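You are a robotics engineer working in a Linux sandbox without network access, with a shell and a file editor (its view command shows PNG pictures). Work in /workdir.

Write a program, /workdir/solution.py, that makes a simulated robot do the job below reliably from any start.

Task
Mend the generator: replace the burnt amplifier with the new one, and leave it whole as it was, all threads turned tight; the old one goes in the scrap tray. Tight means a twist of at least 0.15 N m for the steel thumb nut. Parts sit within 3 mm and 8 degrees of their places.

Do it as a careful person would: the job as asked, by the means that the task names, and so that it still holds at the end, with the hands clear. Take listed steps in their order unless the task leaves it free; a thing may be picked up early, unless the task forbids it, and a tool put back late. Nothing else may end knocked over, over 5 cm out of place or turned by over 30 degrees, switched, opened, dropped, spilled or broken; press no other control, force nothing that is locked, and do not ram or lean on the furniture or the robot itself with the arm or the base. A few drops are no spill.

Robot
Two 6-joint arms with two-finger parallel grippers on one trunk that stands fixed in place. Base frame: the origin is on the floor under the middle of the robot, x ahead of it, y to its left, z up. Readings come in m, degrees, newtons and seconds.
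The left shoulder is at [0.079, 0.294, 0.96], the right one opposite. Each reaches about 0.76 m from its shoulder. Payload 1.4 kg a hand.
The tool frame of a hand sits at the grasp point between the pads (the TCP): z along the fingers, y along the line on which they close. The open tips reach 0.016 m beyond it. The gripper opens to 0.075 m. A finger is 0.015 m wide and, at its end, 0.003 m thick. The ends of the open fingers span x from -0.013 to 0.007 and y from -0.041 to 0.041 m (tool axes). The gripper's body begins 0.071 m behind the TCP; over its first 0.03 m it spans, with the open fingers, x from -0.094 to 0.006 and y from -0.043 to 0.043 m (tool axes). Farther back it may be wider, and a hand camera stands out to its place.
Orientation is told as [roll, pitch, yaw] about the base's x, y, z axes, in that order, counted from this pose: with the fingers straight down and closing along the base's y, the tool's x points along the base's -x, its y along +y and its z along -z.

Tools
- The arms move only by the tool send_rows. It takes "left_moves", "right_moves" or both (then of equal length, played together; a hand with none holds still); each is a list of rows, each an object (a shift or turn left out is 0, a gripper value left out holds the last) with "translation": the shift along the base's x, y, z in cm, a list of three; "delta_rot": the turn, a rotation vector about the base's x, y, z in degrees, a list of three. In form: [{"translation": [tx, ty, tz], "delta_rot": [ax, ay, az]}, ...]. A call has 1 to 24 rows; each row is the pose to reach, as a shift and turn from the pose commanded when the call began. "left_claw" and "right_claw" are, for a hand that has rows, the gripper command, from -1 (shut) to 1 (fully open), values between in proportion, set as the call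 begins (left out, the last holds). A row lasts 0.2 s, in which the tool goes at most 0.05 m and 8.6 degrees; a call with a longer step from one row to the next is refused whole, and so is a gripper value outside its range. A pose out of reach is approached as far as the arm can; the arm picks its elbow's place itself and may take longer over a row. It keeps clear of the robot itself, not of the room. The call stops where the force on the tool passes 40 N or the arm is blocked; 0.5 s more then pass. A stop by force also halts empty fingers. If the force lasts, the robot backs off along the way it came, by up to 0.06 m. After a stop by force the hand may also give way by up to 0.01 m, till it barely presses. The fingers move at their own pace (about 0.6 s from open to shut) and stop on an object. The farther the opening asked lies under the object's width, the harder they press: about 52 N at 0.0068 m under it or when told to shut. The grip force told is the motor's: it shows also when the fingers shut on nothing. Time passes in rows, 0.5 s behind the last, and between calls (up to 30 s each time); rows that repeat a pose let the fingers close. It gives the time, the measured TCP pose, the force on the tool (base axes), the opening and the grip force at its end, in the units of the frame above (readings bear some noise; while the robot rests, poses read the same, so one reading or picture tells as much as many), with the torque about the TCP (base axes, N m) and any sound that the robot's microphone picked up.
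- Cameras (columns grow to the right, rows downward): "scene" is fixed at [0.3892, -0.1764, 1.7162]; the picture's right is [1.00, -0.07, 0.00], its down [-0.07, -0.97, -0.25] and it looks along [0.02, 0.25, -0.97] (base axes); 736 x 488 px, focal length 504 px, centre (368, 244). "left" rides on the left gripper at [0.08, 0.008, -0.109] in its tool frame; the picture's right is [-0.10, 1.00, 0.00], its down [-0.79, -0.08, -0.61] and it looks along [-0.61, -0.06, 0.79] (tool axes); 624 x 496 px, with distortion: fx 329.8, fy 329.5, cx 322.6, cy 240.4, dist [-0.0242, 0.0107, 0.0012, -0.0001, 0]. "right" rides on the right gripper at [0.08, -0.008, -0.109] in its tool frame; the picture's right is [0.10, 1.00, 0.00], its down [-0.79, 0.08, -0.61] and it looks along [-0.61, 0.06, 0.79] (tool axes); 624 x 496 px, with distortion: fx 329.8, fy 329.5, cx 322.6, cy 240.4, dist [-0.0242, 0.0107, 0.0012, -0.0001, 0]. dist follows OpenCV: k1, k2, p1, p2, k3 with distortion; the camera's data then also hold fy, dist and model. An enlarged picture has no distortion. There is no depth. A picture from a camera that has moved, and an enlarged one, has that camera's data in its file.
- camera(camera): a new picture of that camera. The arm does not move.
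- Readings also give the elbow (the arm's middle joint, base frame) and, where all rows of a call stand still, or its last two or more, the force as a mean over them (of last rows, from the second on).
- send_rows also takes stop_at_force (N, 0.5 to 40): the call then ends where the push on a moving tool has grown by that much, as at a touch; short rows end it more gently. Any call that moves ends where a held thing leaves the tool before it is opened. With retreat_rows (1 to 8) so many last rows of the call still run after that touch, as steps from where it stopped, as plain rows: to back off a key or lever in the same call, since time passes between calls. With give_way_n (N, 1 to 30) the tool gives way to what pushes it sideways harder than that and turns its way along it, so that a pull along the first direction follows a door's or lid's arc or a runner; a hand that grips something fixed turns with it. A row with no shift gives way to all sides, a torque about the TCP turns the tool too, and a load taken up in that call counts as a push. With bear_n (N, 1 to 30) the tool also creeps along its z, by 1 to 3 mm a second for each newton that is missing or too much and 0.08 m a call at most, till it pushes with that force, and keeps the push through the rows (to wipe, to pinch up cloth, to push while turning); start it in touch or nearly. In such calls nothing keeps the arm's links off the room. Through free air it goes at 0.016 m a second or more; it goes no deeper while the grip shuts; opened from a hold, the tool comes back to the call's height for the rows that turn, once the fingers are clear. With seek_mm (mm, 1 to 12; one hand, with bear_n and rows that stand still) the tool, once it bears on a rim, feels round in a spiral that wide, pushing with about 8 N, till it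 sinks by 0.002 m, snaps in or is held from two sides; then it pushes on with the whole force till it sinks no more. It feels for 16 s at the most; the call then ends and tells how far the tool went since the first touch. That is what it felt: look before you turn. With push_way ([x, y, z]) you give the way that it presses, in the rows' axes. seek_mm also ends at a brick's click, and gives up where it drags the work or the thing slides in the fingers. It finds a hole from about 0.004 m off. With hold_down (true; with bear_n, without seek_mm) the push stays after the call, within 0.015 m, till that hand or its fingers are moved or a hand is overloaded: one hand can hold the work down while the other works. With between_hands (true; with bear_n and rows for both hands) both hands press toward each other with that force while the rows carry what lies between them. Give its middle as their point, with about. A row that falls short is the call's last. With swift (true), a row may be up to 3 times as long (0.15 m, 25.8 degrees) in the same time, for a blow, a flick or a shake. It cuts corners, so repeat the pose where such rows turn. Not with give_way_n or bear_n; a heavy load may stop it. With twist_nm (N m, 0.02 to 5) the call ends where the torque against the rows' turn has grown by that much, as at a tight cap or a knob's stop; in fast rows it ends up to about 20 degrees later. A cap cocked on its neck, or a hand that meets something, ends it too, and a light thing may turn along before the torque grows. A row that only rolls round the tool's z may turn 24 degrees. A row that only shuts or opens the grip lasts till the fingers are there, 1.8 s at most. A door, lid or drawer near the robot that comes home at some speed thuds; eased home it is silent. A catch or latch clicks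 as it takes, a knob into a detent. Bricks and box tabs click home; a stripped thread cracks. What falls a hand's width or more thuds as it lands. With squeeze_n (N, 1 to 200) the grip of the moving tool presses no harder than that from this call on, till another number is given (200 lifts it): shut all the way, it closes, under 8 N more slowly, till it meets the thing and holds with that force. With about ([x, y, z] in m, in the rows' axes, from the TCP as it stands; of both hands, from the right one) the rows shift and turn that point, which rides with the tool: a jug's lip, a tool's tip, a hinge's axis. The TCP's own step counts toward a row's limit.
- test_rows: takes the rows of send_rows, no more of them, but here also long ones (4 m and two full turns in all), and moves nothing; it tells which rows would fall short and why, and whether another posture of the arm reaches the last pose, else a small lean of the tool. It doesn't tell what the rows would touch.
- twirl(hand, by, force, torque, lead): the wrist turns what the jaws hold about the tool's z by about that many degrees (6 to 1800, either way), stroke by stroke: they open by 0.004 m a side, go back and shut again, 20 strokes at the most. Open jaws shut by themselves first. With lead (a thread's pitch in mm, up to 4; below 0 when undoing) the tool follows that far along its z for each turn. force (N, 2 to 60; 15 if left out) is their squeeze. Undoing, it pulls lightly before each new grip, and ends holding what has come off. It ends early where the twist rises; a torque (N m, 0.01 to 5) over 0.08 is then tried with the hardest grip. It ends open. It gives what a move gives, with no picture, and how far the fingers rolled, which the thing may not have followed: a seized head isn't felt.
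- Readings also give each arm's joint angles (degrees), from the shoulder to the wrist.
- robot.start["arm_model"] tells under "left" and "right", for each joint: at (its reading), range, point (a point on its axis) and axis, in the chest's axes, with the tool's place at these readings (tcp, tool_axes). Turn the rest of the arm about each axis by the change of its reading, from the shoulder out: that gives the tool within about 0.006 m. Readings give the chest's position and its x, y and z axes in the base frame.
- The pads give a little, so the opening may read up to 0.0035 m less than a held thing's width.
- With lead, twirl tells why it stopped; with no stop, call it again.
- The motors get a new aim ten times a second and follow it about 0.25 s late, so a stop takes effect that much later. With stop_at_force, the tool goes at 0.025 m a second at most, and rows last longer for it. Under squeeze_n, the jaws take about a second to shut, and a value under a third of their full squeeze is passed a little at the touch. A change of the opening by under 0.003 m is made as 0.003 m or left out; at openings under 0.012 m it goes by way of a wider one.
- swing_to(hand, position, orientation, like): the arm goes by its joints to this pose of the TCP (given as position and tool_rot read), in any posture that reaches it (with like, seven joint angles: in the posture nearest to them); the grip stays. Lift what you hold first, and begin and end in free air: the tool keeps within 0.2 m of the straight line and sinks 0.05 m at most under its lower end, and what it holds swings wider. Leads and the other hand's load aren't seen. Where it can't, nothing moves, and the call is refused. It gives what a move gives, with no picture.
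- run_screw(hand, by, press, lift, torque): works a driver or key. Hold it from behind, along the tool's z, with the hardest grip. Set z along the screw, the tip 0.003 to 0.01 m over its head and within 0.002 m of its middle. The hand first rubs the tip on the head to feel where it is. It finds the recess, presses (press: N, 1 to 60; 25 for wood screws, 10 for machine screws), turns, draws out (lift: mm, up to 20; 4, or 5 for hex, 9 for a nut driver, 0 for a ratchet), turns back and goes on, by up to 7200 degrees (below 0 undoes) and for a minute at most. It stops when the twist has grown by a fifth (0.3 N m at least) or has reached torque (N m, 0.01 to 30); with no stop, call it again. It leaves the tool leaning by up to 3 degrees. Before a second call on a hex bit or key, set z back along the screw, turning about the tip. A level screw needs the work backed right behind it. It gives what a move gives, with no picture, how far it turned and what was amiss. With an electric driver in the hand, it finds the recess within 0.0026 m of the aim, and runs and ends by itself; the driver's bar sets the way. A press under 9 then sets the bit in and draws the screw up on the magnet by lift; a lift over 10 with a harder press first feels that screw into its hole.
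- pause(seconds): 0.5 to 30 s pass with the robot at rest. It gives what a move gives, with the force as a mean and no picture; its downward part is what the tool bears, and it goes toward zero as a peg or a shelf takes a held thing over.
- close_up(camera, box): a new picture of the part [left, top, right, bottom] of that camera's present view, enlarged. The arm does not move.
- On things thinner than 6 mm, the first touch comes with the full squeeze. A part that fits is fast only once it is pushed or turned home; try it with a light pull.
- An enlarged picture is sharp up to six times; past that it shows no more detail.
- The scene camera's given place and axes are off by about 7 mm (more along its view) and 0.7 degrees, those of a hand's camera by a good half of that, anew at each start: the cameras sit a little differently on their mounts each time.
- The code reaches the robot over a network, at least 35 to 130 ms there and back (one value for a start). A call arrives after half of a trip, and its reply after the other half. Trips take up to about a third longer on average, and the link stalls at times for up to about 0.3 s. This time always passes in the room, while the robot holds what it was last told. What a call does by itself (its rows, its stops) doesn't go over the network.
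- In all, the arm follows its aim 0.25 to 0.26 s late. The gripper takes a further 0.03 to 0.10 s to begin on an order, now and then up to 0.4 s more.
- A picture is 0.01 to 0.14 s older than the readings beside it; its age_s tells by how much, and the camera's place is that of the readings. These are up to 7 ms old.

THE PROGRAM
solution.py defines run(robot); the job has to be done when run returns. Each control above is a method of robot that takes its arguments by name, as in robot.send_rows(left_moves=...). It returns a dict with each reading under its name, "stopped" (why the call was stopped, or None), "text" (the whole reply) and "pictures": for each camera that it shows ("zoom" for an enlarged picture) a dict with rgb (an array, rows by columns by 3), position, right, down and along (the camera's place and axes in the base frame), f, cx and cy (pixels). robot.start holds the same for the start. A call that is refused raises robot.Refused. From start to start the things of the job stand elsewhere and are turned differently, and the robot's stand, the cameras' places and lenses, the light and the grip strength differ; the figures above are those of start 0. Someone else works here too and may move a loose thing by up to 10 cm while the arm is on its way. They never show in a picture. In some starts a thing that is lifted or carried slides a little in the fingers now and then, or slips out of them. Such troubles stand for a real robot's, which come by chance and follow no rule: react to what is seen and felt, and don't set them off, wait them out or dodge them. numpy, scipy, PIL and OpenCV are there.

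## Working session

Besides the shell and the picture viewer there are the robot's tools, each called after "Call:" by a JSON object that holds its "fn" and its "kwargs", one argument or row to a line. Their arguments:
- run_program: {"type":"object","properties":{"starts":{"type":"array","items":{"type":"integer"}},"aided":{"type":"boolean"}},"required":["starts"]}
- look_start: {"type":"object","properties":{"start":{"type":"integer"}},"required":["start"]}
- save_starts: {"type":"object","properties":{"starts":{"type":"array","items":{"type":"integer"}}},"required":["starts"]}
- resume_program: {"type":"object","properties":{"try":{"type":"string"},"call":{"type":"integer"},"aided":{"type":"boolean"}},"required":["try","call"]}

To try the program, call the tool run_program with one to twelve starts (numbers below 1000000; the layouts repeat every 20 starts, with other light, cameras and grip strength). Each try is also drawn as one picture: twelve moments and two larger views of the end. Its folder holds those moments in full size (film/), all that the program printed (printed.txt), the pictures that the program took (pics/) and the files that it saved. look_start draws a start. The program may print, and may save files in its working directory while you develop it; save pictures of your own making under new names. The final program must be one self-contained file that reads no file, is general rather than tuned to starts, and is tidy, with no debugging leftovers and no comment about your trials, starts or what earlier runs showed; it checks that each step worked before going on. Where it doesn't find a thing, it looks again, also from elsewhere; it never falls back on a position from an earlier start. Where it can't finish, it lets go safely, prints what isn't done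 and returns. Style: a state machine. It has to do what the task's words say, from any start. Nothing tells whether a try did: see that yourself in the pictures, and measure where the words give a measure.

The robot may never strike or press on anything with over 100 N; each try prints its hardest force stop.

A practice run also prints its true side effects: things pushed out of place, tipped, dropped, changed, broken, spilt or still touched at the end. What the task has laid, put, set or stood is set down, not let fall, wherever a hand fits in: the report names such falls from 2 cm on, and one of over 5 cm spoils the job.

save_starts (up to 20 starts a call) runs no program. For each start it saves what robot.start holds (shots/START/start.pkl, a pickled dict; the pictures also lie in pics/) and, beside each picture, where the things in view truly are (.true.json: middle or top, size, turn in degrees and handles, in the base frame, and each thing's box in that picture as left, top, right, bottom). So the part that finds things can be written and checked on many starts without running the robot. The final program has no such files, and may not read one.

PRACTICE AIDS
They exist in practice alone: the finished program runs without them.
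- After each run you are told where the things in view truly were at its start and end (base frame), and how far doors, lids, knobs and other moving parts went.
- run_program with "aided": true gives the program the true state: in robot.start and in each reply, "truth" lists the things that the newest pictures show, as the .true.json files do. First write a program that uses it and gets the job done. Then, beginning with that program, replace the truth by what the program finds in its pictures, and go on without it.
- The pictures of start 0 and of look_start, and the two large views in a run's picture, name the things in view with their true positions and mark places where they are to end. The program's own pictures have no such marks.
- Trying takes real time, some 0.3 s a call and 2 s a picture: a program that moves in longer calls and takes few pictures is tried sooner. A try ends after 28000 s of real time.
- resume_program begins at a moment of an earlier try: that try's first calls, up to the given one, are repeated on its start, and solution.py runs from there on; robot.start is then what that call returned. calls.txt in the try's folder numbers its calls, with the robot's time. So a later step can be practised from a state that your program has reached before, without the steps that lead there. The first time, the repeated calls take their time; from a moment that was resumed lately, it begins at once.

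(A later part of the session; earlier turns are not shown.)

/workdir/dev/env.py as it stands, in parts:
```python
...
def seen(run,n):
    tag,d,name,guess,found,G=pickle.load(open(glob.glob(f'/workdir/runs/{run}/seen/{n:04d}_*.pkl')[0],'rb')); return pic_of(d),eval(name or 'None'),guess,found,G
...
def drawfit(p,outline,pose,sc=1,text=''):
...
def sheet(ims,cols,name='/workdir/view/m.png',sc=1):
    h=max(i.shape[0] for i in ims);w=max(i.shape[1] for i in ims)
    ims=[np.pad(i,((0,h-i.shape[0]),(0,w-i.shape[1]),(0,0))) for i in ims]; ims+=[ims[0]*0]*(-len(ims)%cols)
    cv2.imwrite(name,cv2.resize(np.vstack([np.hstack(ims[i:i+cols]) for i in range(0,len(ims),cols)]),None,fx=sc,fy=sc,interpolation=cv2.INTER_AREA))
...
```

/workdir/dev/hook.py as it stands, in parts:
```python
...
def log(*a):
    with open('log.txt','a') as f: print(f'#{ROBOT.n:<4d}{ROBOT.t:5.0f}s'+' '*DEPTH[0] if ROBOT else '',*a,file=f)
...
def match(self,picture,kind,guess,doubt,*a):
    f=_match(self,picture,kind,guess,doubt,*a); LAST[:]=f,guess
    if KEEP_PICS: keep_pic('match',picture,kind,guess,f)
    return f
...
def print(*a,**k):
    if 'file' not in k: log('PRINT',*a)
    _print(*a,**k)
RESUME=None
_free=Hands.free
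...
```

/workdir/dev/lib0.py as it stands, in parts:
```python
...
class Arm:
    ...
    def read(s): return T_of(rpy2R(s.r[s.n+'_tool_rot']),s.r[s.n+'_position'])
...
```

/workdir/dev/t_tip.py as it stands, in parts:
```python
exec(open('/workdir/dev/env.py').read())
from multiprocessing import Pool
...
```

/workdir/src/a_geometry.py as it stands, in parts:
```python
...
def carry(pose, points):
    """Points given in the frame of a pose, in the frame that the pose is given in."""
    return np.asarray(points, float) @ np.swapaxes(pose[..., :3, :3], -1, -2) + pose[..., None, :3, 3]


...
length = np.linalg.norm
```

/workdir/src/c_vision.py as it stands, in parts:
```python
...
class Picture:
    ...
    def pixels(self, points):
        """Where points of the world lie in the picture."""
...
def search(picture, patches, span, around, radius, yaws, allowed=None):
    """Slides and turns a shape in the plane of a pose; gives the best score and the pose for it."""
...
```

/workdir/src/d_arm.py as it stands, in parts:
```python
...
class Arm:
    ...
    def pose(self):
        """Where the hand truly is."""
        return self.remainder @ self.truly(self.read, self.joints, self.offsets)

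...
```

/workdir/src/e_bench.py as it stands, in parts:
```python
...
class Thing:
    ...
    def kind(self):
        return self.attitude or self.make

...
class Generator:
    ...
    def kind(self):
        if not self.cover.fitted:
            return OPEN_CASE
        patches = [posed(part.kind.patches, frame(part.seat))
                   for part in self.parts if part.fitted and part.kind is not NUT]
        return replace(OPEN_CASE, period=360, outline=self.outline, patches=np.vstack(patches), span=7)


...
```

Call:
{"fn": "run_program", "kwargs": {
  "starts": [66,67,68,69,70,71,72,73,74,75,76,77],
  "aided": true
}}

```text
start 66: the program ran to its end; ended at 787 s after 357 calls; force stops 0; side effects: tg amp on the floor; tg case was pushed out of place; picture: runs/036_start66/film.png
truly, at the start (base frame, m): generator cover middle [0.477, 0.018, 0.79], turned -45.0 degrees; amplifier middle [0.474, -0.141, 0.756], turned -130.0 degrees; steel thumb nut middle [0.456, 0.078, 0.792], turned -45.0 degrees; steel thumb nut middle [0.538, -0.004, 0.792], turned -45.0 degrees; ribbed knob middle [0.436, 0.019, 0.794], turned -45.0 degrees; ribbed knob middle [0.479, -0.023, 0.794], turned -45.0 degrees; scrap tray top [0.615, -0.181, 0.75], turned -94.0 degrees; generator case middle [0.477, 0.018, 0.771], turned -45.0 degrees; repair work board middle [0.491, 0.032, 0.747], turned -45.0 degrees; generator leaflet middle [0.614, 0.296, 0.873], turned -44.0 degrees; folded club t-shirt middle [0.302, 0.496, 0.771], turned -44.0 degrees; folded club t-shirt middle [0.305, 0.506, 0.75], turned -46.0 degrees
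truly, at the end (base frame, m): generator cover middle [0.319, 0.122, 0.79], turned -53.0 degrees; amplifier middle [0.233, -0.179, 0.01], turned -127.0 degrees; steel thumb nut middle [0.523, 0.078, 0.753], turned -71.0 degrees; steel thumb nut middle [0.527, 0.229, 0.752], turned 38.0 degrees; ribbed knob middle [0.361, 0.229, 0.754], turned -21.0 degrees; ribbed knob middle [0.445, 0.154, 0.754], turned -150.0 degrees; scrap tray top [0.522, -0.16, 0.75], turned -97.0 degrees; folded club t-shirt middle [0.292, 0.518, 0.771], turned -43.0 degrees; folded club t-shirt middle [0.294, 0.529, 0.75], turned -45.0 degrees; generator case middle [0.319, 0.122, 0.771], turned -52.0 degrees
Trouble in 'pull off the knobs': injected.
Trouble in 'pull off the knobs': injected.
Trouble in 'undo the nuts': injected.
Trouble in 'undo the nuts': the right arm stopped: stopped in row 13 (right hand): the held thing left the tool; the commanded pose is now the measured one.
Trouble in 'undo the nuts': the left nut has been moved.
Trouble in 'undo the nuts': something is in the way of the left nut.
Trouble in 'undo the nuts': the left nut has been moved.
Trouble in 'undo the nuts': the right nut has been moved.
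Trouble in 'undo the nuts': injected.
Not done: undo the nuts; lift off the cover; lay the burnt amplifier in the scrap tray; plug in the new amplifier; put the cover on; turn the nuts on tight; push the knobs on; put the generator back in its place.

start 67: the program ran to its end; ended at 1898 s after 1180 calls; force stops 0; side effects: none; picture: runs/036_start67/film.png
truly, at the start (base frame, m): generator cover middle [0.371, 0.194, 0.79], turned -45.0 degrees; amplifier middle [0.523, 0.108, 0.756], turned 36.0 degrees; steel thumb nut middle [0.35, 0.255, 0.792], turned -45.0 degrees; steel thumb nut middle [0.432, 0.173, 0.792], turned -45.0 degrees; ribbed knob middle [0.33, 0.196, 0.794], turned -45.0 degrees; ribbed knob middle [0.373, 0.153, 0.794], turned -45.0 degrees; scrap tray top [0.58, 0.042, 0.75], turned 135.0 degrees; generator case middle [0.371, 0.194, 0.771], turned -45.0 degrees; repair work board middle [0.385, 0.209, 0.747], turned -45.0 degrees; scrap tray middle [0.58, 0.042, 0.758], turned -45.0 degrees; generator leaflet middle [0.617, 0.428, 0.873], turned -48.0 degrees; folded club t-shirt middle [0.196, 0.673, 0.771], turned -44.0 degrees
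truly, at the end (base frame, m): generator cover middle [0.292, 0.325, 0.754], turned 46.0 degrees; amplifier middle [0.524, 0.107, 0.756], turned 42.0 degrees; steel thumb nut middle [0.181, 0.143, 0.747], turned 72.0 degrees; steel thumb nut middle [0.498, 0.118, 0.753], turned 125.0 degrees; ribbed knob middle [0.439, 0.259, 0.754], turned 96.0 degrees; ribbed knob middle [0.307, 0.124, 0.754], turned 29.0 degrees; burnt amplifier middle [0.467, 0.16, 0.759], turned -92.0 degrees; scrap tray top [0.58, 0.042, 0.75], turned 135.0 degrees; folded club t-shirt middle [0.196, 0.673, 0.771], turned -44.0 degrees; folded club t-shirt middle [0.199, 0.682, 0.75], turned -46.0 degrees; generator case middle [0.371, 0.195, 0.771], turned -44.0 degrees; repair work board middle [0.385, 0.209, 0.747], turned -45.0 degrees; generator leaflet middle [0.617, 0.428, 0.873], turned -48.0 degrees
Trouble in 'pull off the knobs': injected.
Trouble in 'pull off the knobs': injected.
Trouble in 'undo the nuts': injected.
Trouble in 'undo the nuts': the left arm does not reach that far.
Trouble in 'undo the nuts': the left arm stopped: stopped in row 2 (left hand): the arm was blocked (arm near the robot's body); the commanded pose is now the measured one.
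Trouble in 'undo the nuts': the left arm does not reach that far.
Trouble in 'undo the nuts': the left arm does not reach that far.
Trouble in 'undo the nuts': the left arm does not reach that far.
Trouble in 'undo the nuts': injected.
Trouble in 'undo the nuts': the right nut was not where it had been.
Trouble in 'undo the nuts': the right nut was not where it had been.
Trouble in 'undo the nuts': the right nut was not where it had been.
Trouble in 'lift off the cover': injected.
Trouble in 'lay the burnt amplifier in the scrap tray': injected.
Trouble in 'lay the burnt amplifier in the scrap tray': the burnt amplifier is nowhere to be seen.
Trouble in 'lay the burnt amplifier in the scrap tray': the burnt amplifier is nowhere to be seen.
Trouble in 'lay the burnt amplifier in the scrap tray': the burnt amplifier was not where it had been.
Trouble in 'lay the burnt amplifier in the scrap tray': the burnt amplifier is nowhere to be seen.
Trouble in 'lay the burnt amplifier in the scrap tray': the burnt amplifier is nowhere to be seen.
Trouble in 'lay the burnt amplifier in the scrap tray': the burnt amplifier is nowhere to be seen.
Not done: lay the burnt amplifier in the scrap tray; plug in the new amplifier; put the cover on; turn the nuts on tight; push the knobs on; put the generator back in its place.

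start 68: the program ran to its end; ended at 250 s after 184 calls; force stops 0; side effects: none; picture: runs/036_start68/film.png
truly, at the start (base frame, m): generator cover middle [0.442, 0.194, 0.79], turned -45.0 degrees; amplifier middle [0.533, -0.035, 0.756], turned 170.0 degrees; steel thumb nut middle [0.421, 0.255, 0.792], turned -45.0 degrees; steel thumb nut middle [0.503, 0.173, 0.792], turned -45.0 degrees; ribbed knob middle [0.401, 0.196, 0.794], turned -45.0 degrees; ribbed knob middle [0.443, 0.153, 0.794], turned -45.0 degrees; scrap tray top [0.603, 0.053, 0.75], turned -13.0 degrees; generator case middle [0.442, 0.194, 0.771], turned -45.0 degrees; repair work board middle [0.456, 0.209, 0.747], turned -45.0 degrees; generator leaflet middle [0.632, 0.443, 0.873], turned -47.0 degrees; scrap tray middle [0.603, 0.053, 0.758], turned 167.0 degrees; folded club t-shirt middle [0.267, 0.673, 0.771], turned -44.0 degrees; folded club t-shirt middle [0.27, 0.682, 0.75], turned -46.0 degrees
truly, at the end (base frame, m): generator cover middle [0.412, 0.209, 0.79], turned -45.0 degrees; amplifier middle [0.533, -0.035, 0.756], turned 170.0 degrees; steel thumb nut middle [0.391, 0.27, 0.792], turned -45.0 degrees; steel thumb nut middle [0.473, 0.188, 0.792], turned -45.0 degrees; ribbed knob middle [0.482, 0.279, 0.754], turned 40.0 degrees; ribbed knob middle [0.436, 0.178, 0.796], turned 173.0 degrees; scrap tray top [0.603, 0.053, 0.75], turned -13.0 degrees; folded club t-shirt middle [0.267, 0.673, 0.771], turned -44.0 degrees; folded club t-shirt middle [0.27, 0.682, 0.75], turned -46.0 degrees; generator case middle [0.412, 0.209, 0.771], turned -45.0 degrees; repair work board middle [0.456, 0.209, 0.747], turned -45.0 degrees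; generator leaflet middle [0.632, 0.443, 0.873], turned -47.0 degrees
Trouble in 'pull off the knobs': injected.
Trouble in 'pull off the knobs': no hand can get at the pitch knob.
Trouble in 'pull off the knobs': the fingers did not get round the pitch knob.
Trouble in 'pull off the knobs': the pitch knob has been moved.
Trouble in 'pull off the knobs': the pitch knob has been moved.
Trouble in 'pull off the knobs': injected.
Trouble in 'pull off the knobs': the volume knob has been moved.
Not done: pull off the knobs; undo the nuts; lift off the cover; lay the burnt amplifier in the scrap tray; plug in the new amplifier; put the cover on; turn the nuts on tight; push the knobs on; put the generator back in its place.

start 69: the program ran to its end; ended at 2229 s after 1364 calls; force stops 0; side effects: none; picture: runs/036_start69/film.png
truly, at the start (base frame, m): generator cover middle [0.371, 0.053, 0.79], turned -45.0 degrees; amplifier middle [0.526, 0.048, 0.756], turned 97.0 degrees; steel thumb nut middle [0.35, 0.114, 0.792], turned -45.0 degrees; steel thumb nut middle [0.432, 0.032, 0.792], turned -45.0 degrees; ribbed knob middle [0.33, 0.054, 0.794], turned -45.0 degrees; ribbed knob middle [0.373, 0.012, 0.794], turned -45.0 degrees; scrap tray top [0.44, -0.181, 0.75], turned 19.0 degrees; generator case middle [0.371, 0.053, 0.771], turned -45.0 degrees; repair work board middle [0.385, 0.067, 0.747], turned -45.0 degrees; scrap tray middle [0.44, -0.181, 0.758], turned -161.0 degrees; generator leaflet middle [0.602, 0.287, 0.873], turned -44.0 degrees; folded club t-shirt middle [0.196, 0.532, 0.771], turned -44.0 degrees
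truly, at the end (base frame, m): generator cover middle [0.565, -0.045, 0.754], turned -136.0 degrees; amplifier middle [0.525, 0.048, 0.756], turned 96.0 degrees; steel thumb nut middle [0.481, 0.096, 0.753], turned 131.0 degrees; steel thumb nut middle [0.306, -0.013, 0.753], turned 124.0 degrees; ribbed knob middle [0.35, -0.066, 0.754], turned -176.0 degrees; ribbed knob middle [0.477, -0.015, 0.754], turned 35.0 degrees; burnt amplifier middle [0.379, 0.037, 0.77], turned -28.0 degrees; scrap tray top [0.44, -0.181, 0.75], turned 19.0 degrees; folded club t-shirt middle [0.196, 0.531, 0.771], turned -44.0 degrees; folded club t-shirt middle [0.199, 0.541, 0.75], turned -46.0 degrees; scrap tray middle [0.44, -0.181, 0.758], turned -161.0 degrees
Trouble in 'pull off the knobs': injected.
Trouble in 'pull off the knobs': injected.
Trouble in 'undo the nuts': injected.
Trouble in 'undo the nuts': something is in the way of the left nut.
Trouble in 'undo the nuts': injected.
Trouble in 'undo the nuts': the left arm stopped: stopped in row 5 (left hand): the held thing left the tool; the commanded pose is now the measured one.
Trouble in 'lift off the cover': injected.
Trouble in 'lay the burnt amplifier in the scrap tray': injected.
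Trouble in 'lay the burnt amplifier in the scrap tray': the burnt amplifier is nowhere to be seen.
Trouble in 'lay the burnt amplifier in the scrap tray': the burnt amplifier is nowhere to be seen.
Trouble in 'lay the burnt amplifier in the scrap tray': the burnt amplifier is nowhere to be seen.
Trouble in 'lay the burnt amplifier in the scrap tray': the burnt amplifier is nowhere to be seen.
Trouble in 'lay the burnt amplifier in the scrap tray': the burnt amplifier is nowhere to be seen.
Trouble in 'lay the burnt amplifier in the scrap tray': the burnt amplifier is nowhere to be seen.
Not done: lay the burnt amplifier in the scrap tray; plug in the new amplifier; put the cover on; turn the nuts on tight; push the knobs on; put the generator back in its place.

start 70: the program ran to its end; ended at 969 s after 539 calls; force stops 0; side effects: none; picture: runs/036_start70/film.png
truly, at the start (base frame, m): generator cover middle [0.407, 0.018, 0.79], turned -45.0 degrees; amplifier middle [0.537, 0.067, 0.756], turned 171.0 degrees; steel thumb nut middle [0.385, 0.078, 0.792], turned -45.0 degrees; steel thumb nut middle [0.467, -0.004, 0.792], turned -45.0 degrees; ribbed knob middle [0.366, 0.019, 0.794], turned -45.0 degrees; ribbed knob middle [0.408, -0.023, 0.794], turned -45.0 degrees; scrap tray top [0.615, -0.134, 0.75], turned 135.0 degrees; generator case middle [0.407, 0.018, 0.771], turned -45.0 degrees; repair work board middle [0.421, 0.032, 0.747], turned -45.0 degrees; generator leaflet middle [0.677, 0.208, 0.873], turned -45.0 degrees; folded club t-shirt middle [0.232, 0.496, 0.771], turned -44.0 degrees; scrap tray middle [0.615, -0.134, 0.758], turned -45.0 degrees; folded club t-shirt middle [0.235, 0.506, 0.75], turned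 -46.0 degrees
truly, at the end (base frame, m): generator cover middle [0.32, 0.191, 0.754], turned 16.0 degrees; amplifier middle [0.537, 0.067, 0.756], turned 171.0 degrees; steel thumb nut middle [0.448, 0.12, 0.753], turned 157.0 degrees; steel thumb nut middle [0.405, -0.154, 0.759], turned -128.0 degrees; ribbed knob middle [0.37, -0.074, 0.754], turned -84.0 degrees; ribbed knob middle [0.449, -0.059, 0.754], turned -46.0 degrees; burnt amplifier middle [0.377, 0.043, 0.772], turned -122.0 degrees; scrap tray top [0.615, -0.134, 0.75], turned 135.0 degrees; folded club t-shirt middle [0.232, 0.496, 0.771], turned -44.0 degrees; folded club t-shirt middle [0.235, 0.506, 0.75], turned -46.0 degrees
Trouble in 'pull off the knobs': injected.
Trouble in 'pull off the knobs': injected.
Trouble in 'pull off the knobs': the right arm stopped: stopped in row 11 (right hand): the held thing left the tool; the commanded pose is now the measured one.
Trouble in 'undo the nuts': injected.
Trouble in 'undo the nuts': injected.
Trouble in 'undo the nuts': the fingers missed the right nut.
Trouble in 'undo the nuts': no hand can get at the right nut.
Trouble in 'undo the nuts': no hand can get at the right nut.
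Trouble in 'undo the nuts': no hand can get at the right nut.
Trouble in 'lift off the cover': injected.
Trouble in 'lay the burnt amplifier in the scrap tray': injected.
Trouble in 'lay the burnt amplifier in the scrap tray': no hand can get at the burnt amplifier.
Trouble in 'lay the burnt amplifier in the scrap tray': no hand can get at the burnt amplifier.
Trouble in 'lay the burnt amplifier in the scrap tray': no hand can get at the burnt amplifier.
Trouble in 'lay the burnt amplifier in the scrap tray': no hand can get at the burnt amplifier.
Trouble in 'lay the burnt amplifier in the scrap tray': no hand can get at the burnt amplifier.
Trouble in 'lay the burnt amplifier in the scrap tray': no hand can get at the burnt amplifier.
Not done: lay the burnt amplifier in the scrap tray; plug in the new amplifier; put the cover on; turn the nuts on tight; push the knobs on; put the generator back in its place.

start 71: the program ran to its end; ended at 1964 s after 1324 calls; force stops 0; side effects: tg case was pushed out of place; picture: runs/036_start71/film.png
truly, at the start (base frame, m): generator cover middle [0.477, 0.159, 0.79], turned -45.0 degrees; amplifier middle [0.45, 0.311, 0.756], turned -22.0 degrees; steel thumb nut middle [0.456, 0.22, 0.792], turned -45.0 degrees; steel thumb nut middle [0.538, 0.138, 0.792], turned -45.0 degrees; ribbed knob middle [0.436, 0.161, 0.794], turned -45.0 degrees; ribbed knob middle [0.479, 0.118, 0.794], turned -45.0 degrees; scrap tray top [0.662, 0.045, 0.75], turned 46.0 degrees; generator case middle [0.477, 0.159, 0.771], turned -45.0 degrees; repair work board middle [0.491, 0.173, 0.747], turned -45.0 degrees; folded club t-shirt middle [0.302, 0.638, 0.771], turned -44.0 degrees; generator leaflet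 middle [0.714, 0.388, 0.873], turned -49.0 degrees
truly, at the end (base frame, m): generator cover middle [0.323, 0.292, 0.754], turned 46.0 degrees; amplifier middle [0.45, 0.311, 0.756], turned -22.0 degrees; steel thumb nut middle [0.5, 0.243, 0.753], turned 104.0 degrees; steel thumb nut middle [0.532, 0.114, 0.753], turned -37.0 degrees; ribbed knob middle [0.241, 0.49, 0.751], turned -154.0 degrees; ribbed knob middle [0.487, 0.083, 0.754], turned -23.0 degrees; burnt amplifier middle [0.457, 0.191, 0.775], turned 137.0 degrees; scrap tray top [0.662, 0.045, 0.75], turned 46.0 degrees; folded club t-shirt middle [0.302, 0.638, 0.771], turned -44.0 degrees; folded club t-shirt middle [0.305, 0.647, 0.75], turned -46.0 degrees; generator case middle [0.417, 0.179, 0.771], turned -43.0 degrees
Trouble in 'pull off the knobs': injected.
Trouble in 'pull off the knobs': no hand can get at the pitch knob.
Trouble in 'pull off the knobs': no hand can get at the pitch knob.
Trouble in 'pull off the knobs': no hand can get at the pitch knob.
Trouble in 'pull off the knobs': no hand can get at the pitch knob.
Trouble in 'pull off the knobs': no hand can get at the pitch knob.
Trouble in 'pull off the knobs': injected.
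Trouble in 'undo the nuts': injected.
Trouble in 'undo the nuts': injected.
Trouble in 'lift off the cover': injected.
Trouble in 'lift off the cover': the left arm stopped: stopped in row 5 (left hand): the held thing left the tool; the commanded pose is now the measured one.
Trouble in 'lay the burnt amplifier in the scrap tray': injected.
Trouble in 'lay the burnt amplifier in the scrap tray': the burnt amplifier is nowhere to be seen.
Trouble in 'lay the burnt amplifier in the scrap tray': the burnt amplifier is nowhere to be seen.
Trouble in 'lay the burnt amplifier in the scrap tray': the burnt amplifier is nowhere to be seen.
Trouble in 'lay the burnt amplifier in the scrap tray': the burnt amplifier is nowhere to be seen.
Trouble in 'lay the burnt amplifier in the scrap tray': the burnt amplifier is nowhere to be seen.
Trouble in 'lay the burnt amplifier in the scrap tray': the burnt amplifier is nowhere to be seen.
Not done: lay the burnt amplifier in the scrap tray; plug in the new amplifier; put the cover on; turn the nuts on tight; push the knobs on; put the generator back in its place.

start 72: the program ran to its end; ended at 2018 s after 1282 calls; force stops 0; side effects: none; picture: runs/036_start72/film.png
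truly, at the start (base frame, m): generator cover middle [0.407, 0.088, 0.79], turned -45.0 degrees; amplifier middle [0.547, 0.011, 0.756], turned -57.0 degrees; steel thumb nut middle [0.385, 0.149, 0.792], turned -45.0 degrees; steel thumb nut middle [0.467, 0.067, 0.792], turned -45.0 degrees; ribbed knob middle [0.366, 0.09, 0.794], turned -45.0 degrees; ribbed knob middle [0.408, 0.047, 0.794], turned -45.0 degrees; scrap tray top [0.566, -0.117, 0.75], turned 25.0 degrees; generator case middle [0.407, 0.088, 0.771], turned -45.0 degrees; repair work board middle [0.421, 0.103, 0.747], turned -45.0 degrees; scrap tray middle [0.566, -0.117, 0.758], turned -155.0 degrees; generator leaflet middle [0.619, 0.343, 0.873], turned -51.0 degrees
truly, at the end (base frame, m): generator cover middle [0.328, 0.219, 0.754], turned 44.0 degrees; amplifier middle [0.547, 0.011, 0.756], turned -57.0 degrees; steel thumb nut middle [0.451, 0.177, 0.753], turned -146.0 degrees; steel thumb nut middle [0.527, -0.075, 0.755], turned 7.0 degrees; ribbed knob middle [0.378, -0.015, 0.754], turned -34.0 degrees; ribbed knob middle [0.351, 0.242, 0.757], turned 56.0 degrees; burnt amplifier middle [0.377, 0.071, 0.777], turned 169.0 degrees; scrap tray top [0.567, -0.117, 0.75], turned 25.0 degrees; folded club t-shirt middle [0.232, 0.567, 0.771], turned -44.0 degrees; folded club t-shirt middle [0.235, 0.576, 0.75], turned -46.0 degrees
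Trouble in 'pull off the knobs': injected.
Trouble in 'pull off the knobs': injected.
Trouble in 'pull off the knobs': no hand can get at the volume knob.
Trouble in 'pull off the knobs': no hand can get at the volume knob.
Trouble in 'pull off the knobs': no hand can get at the volume knob.
Trouble in 'pull off the knobs': no hand can get at the volume knob.
Trouble in 'undo the nuts': injected.
Trouble in 'undo the nuts': injected.
Trouble in 'undo the nuts': no hand can get at the right nut.
Trouble in 'undo the nuts': no hand can get at the right nut.
Trouble in 'undo the nuts': no hand can get at the right nut.
Trouble in 'undo the nuts': no hand can get at the right nut.
Trouble in 'lift off the cover': injected.
Trouble in 'lay the burnt amplifier in the scrap tray': injected.
Trouble in 'lay the burnt amplifier in the scrap tray': the burnt amplifier is nowhere to be seen.
Trouble in 'lay the burnt amplifier in the scrap tray': the burnt amplifier is nowhere to be seen.
Trouble in 'lay the burnt amplifier in the scrap tray': the burnt amplifier is nowhere to be seen.
Trouble in 'lay the burnt amplifier in the scrap tray': the burnt amplifier is nowhere to be seen.
Trouble in 'lay the burnt amplifier in the scrap tray': the burnt amplifier is nowhere to be seen.
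Trouble in 'lay the burnt amplifier in the scrap tray': the burnt amplifier is nowhere to be seen.
Not done: lay the burnt amplifier in the scrap tray; plug in the new amplifier; put the cover on; turn the nuts on tight; push the knobs on; put the generator back in its place.

start 73: the program ran to its end; ended at 2121 s after 1386 calls; force stops 0; side effects: none; picture: runs/036_start73/film.png
truly, at the start (base frame, m): generator cover middle [0.442, 0.124, 0.79], turned -45.0 degrees; amplifier middle [0.313, 0.11, 0.756], turned 93.0 degrees; steel thumb nut middle [0.421, 0.185, 0.792], turned -45.0 degrees; steel thumb nut middle [0.503, 0.103, 0.792], turned -45.0 degrees; ribbed knob middle [0.401, 0.125, 0.794], turned -45.0 degrees; ribbed knob middle [0.443, 0.083, 0.794], turned -45.0 degrees; scrap tray top [0.651, -0.028, 0.75], turned 135.0 degrees; generator case middle [0.442, 0.124, 0.771], turned -45.0 degrees; repair work board middle [0.456, 0.138, 0.747], turned -45.0 degrees; generator leaflet middle [0.659, 0.345, 0.873], turned -41.0 degrees; folded club t-shirt middle [0.267, 0.602, 0.771], turned -44.0 degrees; folded club t-shirt middle [0.27, 0.612, 0.75], turned -46.0 degrees; scrap tray middle [0.651, -0.028, 0.758], turned -45.0 degrees
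truly, at the end (base frame, m): generator cover middle [0.303, 0.381, 0.754], turned 44.0 degrees; amplifier middle [0.312, 0.111, 0.756], turned 93.0 degrees; steel thumb nut middle [0.458, 0.232, 0.753], turned 167.0 degrees; steel thumb nut middle [0.511, 0.085, 0.753], turned -40.0 degrees; ribbed knob middle [0.32, 0.274, 0.757], turned -6.0 degrees; ribbed knob middle [0.501, 0.187, 0.754], turned -47.0 degrees; burnt amplifier middle [0.434, 0.159, 0.769], turned -45.0 degrees; scrap tray top [0.653, -0.028, 0.75], turned 135.0 degrees; folded club t-shirt middle [0.267, 0.602, 0.771], turned -44.0 degrees; folded club t-shirt middle [0.27, 0.612, 0.75], turned -46.0 degrees; generator case middle [0.421, 0.131, 0.771], turned -46.0 degrees
Trouble in 'pull off the knobs': injected.
Trouble in 'pull off the knobs': no hand can get at the pitch knob.
Trouble in 'pull off the knobs': no hand can get at the pitch knob.
Trouble in 'pull off the knobs': no hand can get at the pitch knob.
Trouble in 'pull off the knobs': no hand can get at the pitch knob.
Trouble in 'pull off the knobs': the fingers did not get round the pitch knob.
Trouble in 'pull off the knobs': injected.
Trouble in 'pull off the knobs': no hand can get at the volume knob.
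Trouble in 'undo the nuts': injected.
Trouble in 'undo the nuts': injected.
Trouble in 'undo the nuts': the fingers did not get round the right nut.
Trouble in 'undo the nuts': the fingers missed the right nut.
Trouble in 'undo the nuts': the fingers missed the right nut.
Trouble in 'undo the nuts': the fingers did not get round the right nut.
Trouble in 'lift off the cover': injected.
Trouble in 'lift off the cover': something is in the way of the cover.
Trouble in 'lay the burnt amplifier in the scrap tray': injected.
Trouble in 'lay the burnt amplifier in the scrap tray': the burnt amplifier is nowhere to be seen.
Trouble in 'lay the burnt amplifier in the scrap tray': the burnt amplifier is nowhere to be seen.
Trouble in 'lay the burnt amplifier in the scrap tray': the burnt amplifier is nowhere to be seen.
Trouble in 'lay the burnt amplifier in the scrap tray': the burnt amplifier is nowhere to be seen.
Trouble in 'lay the burnt amplifier in the scrap tray': the burnt amplifier is nowhere to be seen.
Trouble in 'lay the burnt amplifier in the scrap tray': the burnt amplifier is nowhere to be seen.
Not done: lay the burnt amplifier in the scrap tray; plug in the new amplifier; put the cover on; turn the nuts on tight; push the knobs on; put the generator back in its place.

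start 74: the program ran to its end; ended at 1635 s after 933 calls; force stops 0; side effects: none; picture: runs/036_start74/film.png
truly, at the start (base frame, m): generator cover middle [0.301, 0.124, 0.79], turned -45.0 degrees; amplifier middle [0.43, -0.061, 0.756], turned 115.0 degrees; steel thumb nut middle [0.279, 0.185, 0.792], turned -45.0 degrees; steel thumb nut middle [0.361, 0.103, 0.792], turned -45.0 degrees; ribbed knob middle [0.26, 0.125, 0.794], turned -45.0 degrees; ribbed knob middle [0.302, 0.083, 0.794], turned -45.0 degrees; scrap tray top [0.472, 0.087, 0.75], turned 61.0 degrees; generator case middle [0.301, 0.124, 0.771], turned -45.0 degrees; repair work board middle [0.315, 0.138, 0.747], turned -45.0 degrees; generator leaflet middle [0.553, 0.35, 0.873], turned -56.0 degrees; scrap tray middle [0.472, 0.087, 0.758], turned -119.0 degrees; folded club t-shirt middle [0.125, 0.602, 0.771], turned -44.0 degrees; folded club t-shirt middle [0.128, 0.612, 0.75], turned -46.0 degrees
truly, at the end (base frame, m): generator cover middle [0.263, 0.27, 0.754], turned -163.0 degrees; amplifier middle [0.43, -0.061, 0.756], turned 115.0 degrees; steel thumb nut middle [0.297, -0.008, 0.753], turned -46.0 degrees; steel thumb nut middle [0.342, -0.049, 0.753], turned 174.0 degrees; ribbed knob middle [0.245, 0.049, 0.754], turned -90.0 degrees; ribbed knob middle [0.42, 0.109, 0.757], turned -62.0 degrees; burnt amplifier middle [0.318, 0.148, 0.775], turned 148.0 degrees; scrap tray top [0.472, 0.087, 0.75], turned 62.0 degrees; folded club t-shirt middle [0.125, 0.602, 0.771], turned -44.0 degrees; folded club t-shirt middle [0.128, 0.612, 0.75], turned -46.0 degrees; generator leaflet middle [0.553, 0.35, 0.873], turned -56.0 degrees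; repair work board middle [0.315, 0.138, 0.747], turned -45.0 degrees; generator case middle [0.297, 0.122, 0.771], turned -43.0 degrees
Trouble in 'pull off the knobs': injected.
Trouble in 'pull off the knobs': injected.
Trouble in 'pull off the knobs': no hand can get at the volume knob.
Trouble in 'pull off the knobs': no hand can get at the volume knob.
Trouble in 'pull off the knobs': no hand can get at the volume knob.
Trouble in 'pull off the knobs': no hand can get at the volume knob.
Trouble in 'undo the nuts': the left nut does not come off.
Trouble in 'undo the nuts': the left arm does not reach that far.
Trouble in 'undo the nuts': injected.
Trouble in 'lift off the cover': injected.
Trouble in 'lay the burnt amplifier in the scrap tray': injected.
Trouble in 'lay the burnt amplifier in the scrap tray': no hand can get at the burnt amplifier.
Trouble in 'lay the burnt amplifier in the scrap tray': the burnt amplifier is nowhere to be seen.
Trouble in 'lay the burnt amplifier in the scrap tray': the burnt amplifier is nowhere to be seen.
Trouble in 'lay the burnt amplifier in the scrap tray': no hand can get at the burnt amplifier.
Trouble in 'lay the burnt amplifier in the scrap tray': the burnt amplifier is nowhere to be seen.
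Trouble in 'lay the burnt amplifier in the scrap tray': the burnt amplifier was not where it had been.
Not done: lay the burnt amplifier in the scrap tray; plug in the new amplifier; put the cover on; turn the nuts on tight; push the knobs on; put the generator back in its place.

start 75: the program ran to its end; ended at 885 s after 455 calls; force stops 0; side effects: none; picture: runs/036_start75/film.png
truly, at the start (base frame, m): generator cover middle [0.407, 0.088, 0.79], turned -45.0 degrees; amplifier middle [0.543, 0.113, 0.756], turned 109.0 degrees; steel thumb nut middle [0.385, 0.149, 0.792], turned -45.0 degrees; steel thumb nut middle [0.467, 0.067, 0.792], turned -45.0 degrees; ribbed knob middle [0.366, 0.09, 0.794], turned -45.0 degrees; ribbed knob middle [0.408, 0.047, 0.794], turned -45.0 degrees; scrap tray top [0.615, -0.064, 0.75], turned 135.0 degrees; generator case middle [0.407, 0.088, 0.771], turned -45.0 degrees; repair work board middle [0.421, 0.103, 0.747], turned -45.0 degrees; generator leaflet middle [0.652, 0.261, 0.873], turned -46.0 degrees; scrap tray middle [0.615, -0.064, 0.758], turned -45.0 degrees; folded club t-shirt middle [0.232, 0.567, 0.771], turned -44.0 degrees; folded club t-shirt middle [0.235, 0.576, 0.75], turned -46.0 degrees
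truly, at the end (base frame, m): generator cover middle [0.295, 0.219, 0.754], turned 46.0 degrees; amplifier middle [0.543, 0.113, 0.756], turned 109.0 degrees; steel thumb nut middle [0.44, 0.231, 0.753], turned 91.0 degrees; steel thumb nut middle [0.485, -0.015, 0.753], turned -104.0 degrees; ribbed knob middle [0.456, 0.17, 0.754], turned 132.0 degrees; ribbed knob middle [0.459, -0.017, 0.754], turned 118.0 degrees; burnt amplifier middle [0.394, 0.113, 0.769], turned -43.0 degrees; scrap tray top [0.615, -0.064, 0.75], turned 135.0 degrees; folded club t-shirt middle [0.232, 0.567, 0.771], turned -44.0 degrees; folded club t-shirt middle [0.235, 0.576, 0.75], turned -46.0 degrees; generator case middle [0.39, 0.097, 0.771], turned -44.0 degrees
Trouble in 'pull off the knobs': injected.
Trouble in 'pull off the knobs': the pitch knob has been moved.
Trouble in 'pull off the knobs': injected.
Trouble in 'undo the nuts': injected.
Trouble in 'undo the nuts': injected.
Trouble in 'undo the nuts': the right nut has been moved.
Trouble in 'undo the nuts': the right nut has been moved.
Trouble in 'undo the nuts': the fingers missed the right nut.
Trouble in 'undo the nuts': the right nut has been moved.
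Trouble in 'lift off the cover': injected.
Trouble in 'lay the burnt amplifier in the scrap tray': injected.
Trouble in 'lay the burnt amplifier in the scrap tray': no hand can get at the burnt amplifier.
Trouble in 'lay the burnt amplifier in the scrap tray': no hand can get at the burnt amplifier.
Trouble in 'lay the burnt amplifier in the scrap tray': no hand can get at the burnt amplifier.
Trouble in 'lay the burnt amplifier in the scrap tray': no hand can get at the burnt amplifier.
Trouble in 'lay the burnt amplifier in the scrap tray': no hand can get at the burnt amplifier.
Trouble in 'lay the burnt amplifier in the scrap tray': no hand can get at the burnt amplifier.
Not done: lay the burnt amplifier in the scrap tray; plug in the new amplifier; put the cover on; turn the nuts on tight; push the knobs on; put the generator back in its place.

start 76: the program ran to its end; ended at 2187 s after 1385 calls; force stops 0; side effects: tg case was pushed out of place; picture: runs/036_start76/film.png
truly, at the start (base frame, m): generator cover middle [0.477, 0.018, 0.79], turned -45.0 degrees; amplifier middle [0.431, 0.157, 0.756], turned -29.0 degrees; steel thumb nut middle [0.456, 0.078, 0.792], turned -45.0 degrees; steel thumb nut middle [0.538, -0.004, 0.792], turned -45.0 degrees; ribbed knob middle [0.436, 0.019, 0.794], turned -45.0 degrees; ribbed knob middle [0.479, -0.023, 0.794], turned -45.0 degrees; scrap tray top [0.635, -0.041, 0.75], turned -4.0 degrees; generator case middle [0.477, 0.018, 0.771], turned -45.0 degrees; repair work board middle [0.491, 0.032, 0.747], turned -45.0 degrees; scrap tray middle [0.635, -0.041, 0.758], turned 176.0 degrees; folded club t-shirt middle [0.302, 0.496, 0.771], turned -44.0 degrees; folded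 club t-shirt middle [0.305, 0.506, 0.75], turned -46.0 degrees; generator leaflet middle [0.668, 0.26, 0.873], turned -44.0 degrees
truly, at the end (base frame, m): generator cover middle [0.477, -0.033, 0.754], turned -136.0 degrees; amplifier middle [0.444, 0.175, 0.756], turned -30.0 degrees; steel thumb nut middle [0.563, -0.194, 0.753], turned -134.0 degrees; steel thumb nut middle [0.453, 0.137, 0.753], turned 94.0 degrees; ribbed knob middle [0.426, 0.216, 0.757], turned -46.0 degrees; ribbed knob middle [0.485, 0.106, 0.754], turned -30.0 degrees; burnt amplifier middle [0.349, 0.103, 0.768], turned 129.0 degrees; scrap tray top [0.635, -0.041, 0.75], turned -4.0 degrees; folded club t-shirt middle [0.302, 0.496, 0.771], turned -44.0 degrees; folded club t-shirt middle [0.305, 0.506, 0.75], turned -46.0 degrees
Trouble in 'pull off the knobs': injected.
Trouble in 'pull off the knobs': no hand can get at the pitch knob.
Trouble in 'pull off the knobs': no hand can get at the pitch knob.
Trouble in 'pull off the knobs': no hand can get at the pitch knob.
Trouble in 'pull off the knobs': no hand can get at the pitch knob.
Trouble in 'pull off the knobs': no hand can get at the pitch knob.
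Trouble in 'pull off the knobs': injected.
Trouble in 'undo the nuts': injected.
Trouble in 'undo the nuts': injected.
Trouble in 'undo the nuts': no hand can get at the right nut.
Trouble in 'undo the nuts': no hand can get at the right nut.
Trouble in 'undo the nuts': the fingers missed the right nut.
Trouble in 'undo the nuts': the fingers missed the right nut.
Trouble in 'lift off the cover': the fingers did not get round the cover.
Trouble in 'lift off the cover': the fingers did not get round the cover.
Trouble in 'lift off the cover': the cover does not come off.
Trouble in 'lift off the cover': injected.
Trouble in 'lift off the cover': something is in the way of the cover.
Trouble in 'lay the burnt amplifier in the scrap tray': injected.
Trouble in 'lay the burnt amplifier in the scrap tray': the burnt amplifier is nowhere to be seen.
Trouble in 'lay the burnt amplifier in the scrap tray': the burnt amplifier is nowhere to be seen.
Trouble in 'lay the burnt amplifier in the scrap tray': the burnt amplifier is nowhere to be seen.
Trouble in 'lay the burnt amplifier in the scrap tray': the burnt amplifier is nowhere to be seen.
Trouble in 'lay the burnt amplifier in the scrap tray': the burnt amplifier is nowhere to be seen.
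Trouble in 'lay the burnt amplifier in the scrap tray': the burnt amplifier is nowhere to be seen.
Not done: lay the burnt amplifier in the scrap tray; plug in the new amplifier; put the cover on; turn the nuts on tight; push the knobs on; put the generator back in its place.

start 77: the program ran to its end; ended at 2216 s after 1410 calls; force stops 0; side effects: none; picture: runs/036_start77/film.png
truly, at the start (base frame, m): generator cover middle [0.301, 0.124, 0.79], turned -45.0 degrees; amplifier middle [0.351, 0.216, 0.756], turned -50.0 degrees; steel thumb nut middle [0.279, 0.185, 0.792], turned -45.0 degrees; steel thumb nut middle [0.361, 0.103, 0.792], turned -45.0 degrees; ribbed knob middle [0.26, 0.125, 0.794], turned -45.0 degrees; ribbed knob middle [0.302, 0.083, 0.794], turned -45.0 degrees; scrap tray top [0.337, -0.087, 0.75], turned 119.0 degrees; scrap tray middle [0.337, -0.087, 0.758], turned -61.0 degrees; generator case middle [0.301, 0.124, 0.771], turned -45.0 degrees; repair work board middle [0.315, 0.138, 0.747], turned -45.0 degrees; generator leaflet middle [0.483, 0.409, 0.873], turned -50.0 degrees; folded club t-shirt middle [0.125, 0.602, 0.771], turned -44.0 degrees; folded club t-shirt middle [0.128, 0.612, 0.75], turned -46.0 degrees
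truly, at the end (base frame, m): generator cover middle [0.455, 0.043, 0.754], turned -45.0 degrees; amplifier middle [0.351, 0.216, 0.756], turned -50.0 degrees; steel thumb nut middle [0.307, 0.268, 0.753], turned 1.0 degrees; steel thumb nut middle [0.26, 0.03, 0.753], turned 83.0 degrees; ribbed knob middle [0.262, 0.561, 0.751], turned 146.0 degrees; ribbed knob middle [0.402, 0.157, 0.754], turned -75.0 degrees; burnt amplifier middle [0.282, 0.155, 0.77], turned 120.0 degrees; scrap tray top [0.337, -0.087, 0.75], turned 119.0 degrees; folded club t-shirt middle [0.125, 0.602, 0.771], turned -44.0 degrees; folded club t-shirt middle [0.128, 0.612, 0.75], turned -46.0 degrees; generator leaflet middle [0.496, 0.419, 0.873], turned -52.0 degrees; generator case middle [0.3, 0.124, 0.771], turned -45.0 degrees; repair work board middle [0.315, 0.138, 0.747], turned -45.0 degrees; scrap tray middle [0.337, -0.087, 0.758], turned -61.0 degrees
Trouble in 'pull off the knobs': injected.
Trouble in 'pull off the knobs': no hand can get at the pitch knob.
Trouble in 'pull off the knobs': the fingers did not get round the pitch knob.
Trouble in 'pull off the knobs': no hand can get at the pitch knob.
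Trouble in 'pull off the knobs': the fingers missed the pitch knob.
Trouble in 'pull off the knobs': no hand can get at the pitch knob.
Trouble in 'pull off the knobs': injected.
Trouble in 'undo the nuts': injected.
Trouble in 'undo the nuts': injected.
Trouble in 'undo the nuts': the right nut has been moved.
Trouble in 'lift off the cover': injected.
Trouble in 'lay the burnt amplifier in the scrap tray': injected.
Trouble in 'lay the burnt amplifier in the scrap tray': the burnt amplifier is nowhere to be seen.
Trouble in 'lay the burnt amplifier in the scrap tray': the burnt amplifier is nowhere to be seen.
Trouble in 'lay the burnt amplifier in the scrap tray': the burnt amplifier is nowhere to be seen.
Trouble in 'lay the burnt amplifier in the scrap tray': the burnt amplifier is nowhere to be seen.
Trouble in 'lay the burnt amplifier in the scrap tray': the burnt amplifier is nowhere to be seen.
Trouble in 'lay the burnt amplifier in the scrap tray': the burnt amplifier is nowhere to be seen.
Not done: lay the burnt amplifier in the scrap tray; plug in the new amplifier; put the cover on; turn the nuts on tight; push the knobs on; put the generator back in its place.
```

```bash
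cd /workdir; sed -i "s/^    _print(\*a,\*\*k)/    if 'file' in k or not QUIET or 'Trouble' not in str(a): _print(*a,**k)/; s/^RESUME=None/RESUME=None; QUIET=False/" dev/hook.py
cat > dev/drops.py <<'E'
import re,sys,glob
# one line per drop: what was seen, done and what went wrong
pat=sys.argv[2] if len(sys.argv)>2 else '.'
for d in sorted(glob.glob(f'/workdir/runs/{sys.argv[1]}*')):
    out=None; last=''
    def flush():
        if out and re.search(pat,out[:32]): print(out[:int(sys.argv[3]) if len(sys.argv)>3 else 260])
    for l in open(d+'/log.txt'):
        m=re.match(r'#(\d+)\s+\d+s\s*(.*)',l)
        if not m: continue
        n,t=m.groups()
        if t.startswith('free') and 'fallen True' in t and (out is None or t.split(' fallen')[0][5:] not in out[:32]):
            flush(); out=f'{d[-2:]} #{n} {t.split(" fallen")[0][5:]}:'; first=True; seen=False; bad=0
        if out is None: continue
        if t.startswith('inspect'): seen=False; bad=0
        if t.startswith('measure'):
            g=re.match(r'measure: .*? (lost|\d+\.?\d*) m=(\S+) s=\S+ G\[(.*?)\]',t)
            if g and g[1]=='lost': bad+=1
            elif g and not seen:
                v=[round(float(x)) for x in g[3].split()]; out+=f' {"x"*min(bad,3)}<{float(g[1]):.0f}|{g[2][1:]}'+(f'@{v[0]},{v[1]},{v[2]}' if first else '')+'>'; seen=True; first=False
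        if t.startswith('tipping'): out+=' '+t.split()[1]
        if t.startswith('PRINT Trouble'): out+=' !'+'_'.join(t.split(': ')[1].replace('the ','').split()[-4:]).rstrip('.')[:22]
        if t.startswith(('RESCUED','GIVEN')): out+=' '+t.split()[0]; flush(); out=None
    flush()
E
python3 dev/drops.py 036 'knob|nut|cover' 200 | sed 's/!can_get_at[a-z_]*/!noway/g; s/!get_at[a-z_]*/!noway/g; s/!at_[a-z_]*/!noway/g'
```

```text
66 #56 pitch knob: <180|.00@-106,-26,2> tip84 <90|.96> tip77 <0|.99> RESCUED
66 #108 volume knob: xxx<90|.86@40,-44,39> tip77 <0|.96> RESCUED
66 #195 left nut: <180|.84@24,114,2> tip84 <90|.83> tip77 xx<90|.63> tip0 !right_arm_stopped xxx<90|.64> !nut_has_been_moved xxx<180|.93> tip84 !way_of_left_nut xx<90|.61> !nut_has_been_moved xx<0|.64
66 #356 right nut:
67 #40 pitch knob: xxx<90|.92@-42,-20,39> tip77 <0|.96> RESCUED
67 #85 volume knob: xxx<0|.97@29,-10,38> RESCUED
67 #152 left nut: x<180|.76@-100,-170,-1> !not_reach_that_far !left_arm_stopped !not_reach_that_far !not_reach_that_far !not_reach_that_far GIVEN
67 #211 right nut: xxx<90|.67@287,128,0> !where_it_had_been xxx<90|.57> !where_it_had_been xxx<90|.58> !where_it_had_been GIVEN
67 #310 cover: x<0|.96@-25,9,50> RESCUED
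68 #56 pitch knob: xxx<0|.62@-28,-16,36> !noway xxx<180|.58> !get_round_pitch_knob xxx<90|.55> !knob_has_been_moved xxx<90|.58> !knob_has_been_moved xxx<90|.58> tip77 <0|.99> RESCUED
68 #175 volume knob: xx<90|.56@183,28,4> !knob_has_been_moved
69 #38 pitch knob: xxx<90|.89@-8,-41,40> tip77 <0|.93> RESCUED
69 #85 volume knob: <180|.91@25,-82,1> tip84 <90|.81> tip77 <0|.90> RESCUED
69 #182 left nut: <180|.87@16,96,3> tip84 !way_of_left_nut <180|.82> tip84 <90|.93> tip77 <0|.96> RESCUED
69 #296 right nut: <180|.89@-61,89,1> tip84 <90|.66> tip0 !left_arm_stopped <90|.84> tip0 <90|.92> tip77 <0|.98> RESCUED
69 #375 cover: xx<0|.87@-25,54,32> RESCUED
70 #51 pitch knob: <180|.97@-26,-83,1> tip84 <90|.91> tip77 <0|.93> RESCUED
70 #105 volume knob: xxx<0|.96@41,-14,38> !right_arm_stopped <0|.94> RESCUED
70 #185 left nut: xxx<0|.97@-37,47,38> RESCUED
70 #261 right nut: xxx<90|.61@-2,-6,43> !fingers_missed_right_n xxx<90|.61> !noway xxx<90|.57> !noway xxx<90|.61> !noway GIVEN
70 #314 cover: x<0|.91@-48,26,48> RESCUED
71 #52 pitch knob: <90|.63@2,16,41> !noway xxx<90|.56> !noway xxx<90|.68> !noway xxx<90|.56> !noway xxx<90|.61> !noway GIVEN
71 #167 volume knob: xxx<0|.00@54,-12,38> RESCUED
71 #235 left nut: xxx<0|.85@-33,49,38> RESCUED
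71 #321 right nut: xxx<0|.00@59,5,38> RESCUED
71 #351 cover: <0|.89@-90,5,34> !left_arm_stopped <0|.85> RESCUED
72 #39 pitch knob: xxx<0|.97@-10,-35,38> RESCUED
72 #72 volume knob: <0|.96@39,-1,37> !noway xxx<0|.90> !noway xxx<0|.89> !noway xxx<0|.93> !noway GIVEN
72 #149 left nut: <180|.94@-12,108,0> tip84 xxx<90|.80> tip84 <0|.94> RESCUED
72 #249 right nut: xxx<90|.59@7,4,37> !noway xxx<90|.73> !noway xxx<90|.68> !noway xxx<90|.61> !noway GIVEN
72 #305 cover: <0|.94@-96,31,32> RESCUED
73 #51 pitch knob: xxx<90|.61@-8,20,37> !noway xxx<90|.60> !noway xxx<90|.58> !noway xxx<90|.56> !noway xxx<90|.63> !get_round_pitch_knob GIVEN
73 #123 volume knob: xx<90|.61@-3,17,38> !noway xxx<0|.00> RESCUED
73 #198 left nut: xxx<0|.98@-89,-38,0> RESCUED
73 #283 right nut: xx<90|.61@242,4,2> !get_round_right_nut xxx<90|.59> !fingers_missed_right_n xxx<90|.61> !fingers_missed_right_n xxx<180|.91> !get_round_right_nut GIVEN
73 #393 cover: <0|.89@-75,16,40> !in_way_of_cover <0|.00> RESCUED
74 #40 pitch knob: xxx<0|.99@-40,-14,39> RESCUED
74 #69 volume knob: xxx<0|.96@40,-8,38> !noway xxx<0|.94> !noway xxx<0|.93> !noway xxx<0|.93> !noway GIVEN
74 #305 right nut: xxx<0|.99@72,15,40> RESCUED
74 #334 cover: <0|.92@0,64,29> RESCUED
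75 #54 pitch knob: <90|.60@-87,195,-2> !knob_has_been_moved <0|.93> RESCUED
75 #92 volume knob: <90|.91@34,-75,-1> tip77 x<0|.93> RESCUED
75 #174 left nut: xxx<0|.00@-61,0,38> RESCUED
75 #251 right nut: xxx<90|.72@237,-13,-1> !nut_has_been_moved xxx<90|.55> !nut_has_been_moved xxx<90|.57> !fingers_missed_right_n xxx<90|.57> !nut_has_been_moved GIVEN
75 #324 cover: x<0|.00@11,-5,51> RESCUED
76 #55 pitch knob: x<0|.94@-7,-27,39> !noway xxx<0|.92> !noway xxx<0|.93> !noway xxx<0|.92> !noway xxx<0|.96> !noway GIVEN
76 #101 volume knob: xxx<0|.94@41,-19,38> RESCUED
76 #168 left nut: <180|.93@-32,76,1> tip0 <180|.84> tip84 xxx<90|.87> tip77 xxx<0|.97> RESCUED
76 #289 right nut: xxx<90|.57@9,14,33> !noway xxx<90|.82> !noway xxx<90|.71> !fingers_missed_right_n xxx<90|.58> !fingers_missed_right_n GIVEN
76 #389 cover: x<0|.90@-45,58,35> !in_way_of_cover <0|.92> RESCUED
77 #39 pitch knob: xxx<90|.81@-43,-2,41> !noway xxx<180|.59> !get_round_pitch_knob xxx<90|.97> !noway xxx<180|.63> !fingers_missed_pitch_k xxx<90|.94> !noway GIVEN
77 #130 volume knob: xxx<90|.71@39,-15,40> tip0 <0|.99> RESCUED
77 #286 left nut: <90|.90@-36,-114,0> tip0 <90|.80> tip77 <0|.92> RESCUED
77 #391 right nut: x<90|.64@165,-82,-2> !nut_has_been_moved xxx<0|.97> RESCUED
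77 #432 cover: <0|.98@90,50,32> RESCUED
```

```bash
cd /workdir && cat > dev/recs.py <<'E'
exec(open('/workdir/dev/env.py').read())
import re
def recs(prefix):
    """every recognise call: run, call, name, result, m, G pose, truth list"""
    R=[]
    for d in sorted(glob.glob(f'/workdir/runs/{prefix}*')):
        cur=[]; lost=False
        for l in open(d+'/log.txt'):
            m=re.match(r'#(\d+)\s+\d+s\s*(.*)',l)
            if not m: continue
            n,t=int(m[1]),m[2]
            if t.startswith('inspect'): cur=[]; lost=True
            g=re.match(r'measure: (.*?) (lost|\d+\.?\d*) m=(\S+) s=\S+ G\[(.*?)\]',t)
            if g and lost: cur.append(dict(run=os.path.basename(d),n=n,name=g[1],res=g[2],m=float(g[3]),G=np.array(g[4].split(),float)))
            if t.startswith('TRUTH'):
                for c in cur: c['truth']=eval(t[t.index('['):])
                R+=cur; cur=[]; lost=False
    return R
def crop(p,kind,f,text,size=200,mm=24):
    c=p.pixels(carry(f,[(0,0,8)]))[0]; s=p.focal[0]/length(p.pose[:3,3]-f[:3,3]); k=size/(2*mm*s)
    im=drawfit(p,kind.outline,f,k,''); x,y=(c*k).astype(int); x=np.clip(x,0,im.shape[1]); y=np.clip(y,0,im.shape[0])
    im=np.pad(im,((size//2,)*2,(size//2,)*2,(0,0)))[y:y+size,x:x+size].copy(); cv2.putText(im,text,(2,14),0,.5,(0,255,255),1,cv2.LINE_AA); return im
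E
cat > /tmp/a.py <<'E'
exec(open('/workdir/dev/recs.py').read())
R=[r for r in recs('036') if r['name'].split()[-1] in('knob','nut') and r['res']!='lost' and r['m']<.83]
ims=[]
for r in R[:56]:
    p,k,g,f,G=seen(r['run'],r['n']); ims.append(crop(p,k,f,f"{r['run'][-2:]}/{r['n']} {r['name'][-3:]} {r['m']}",180))
print(len(R)); sheet(ims,8)
E
python3 /tmp/a.py
```

```text
55
```

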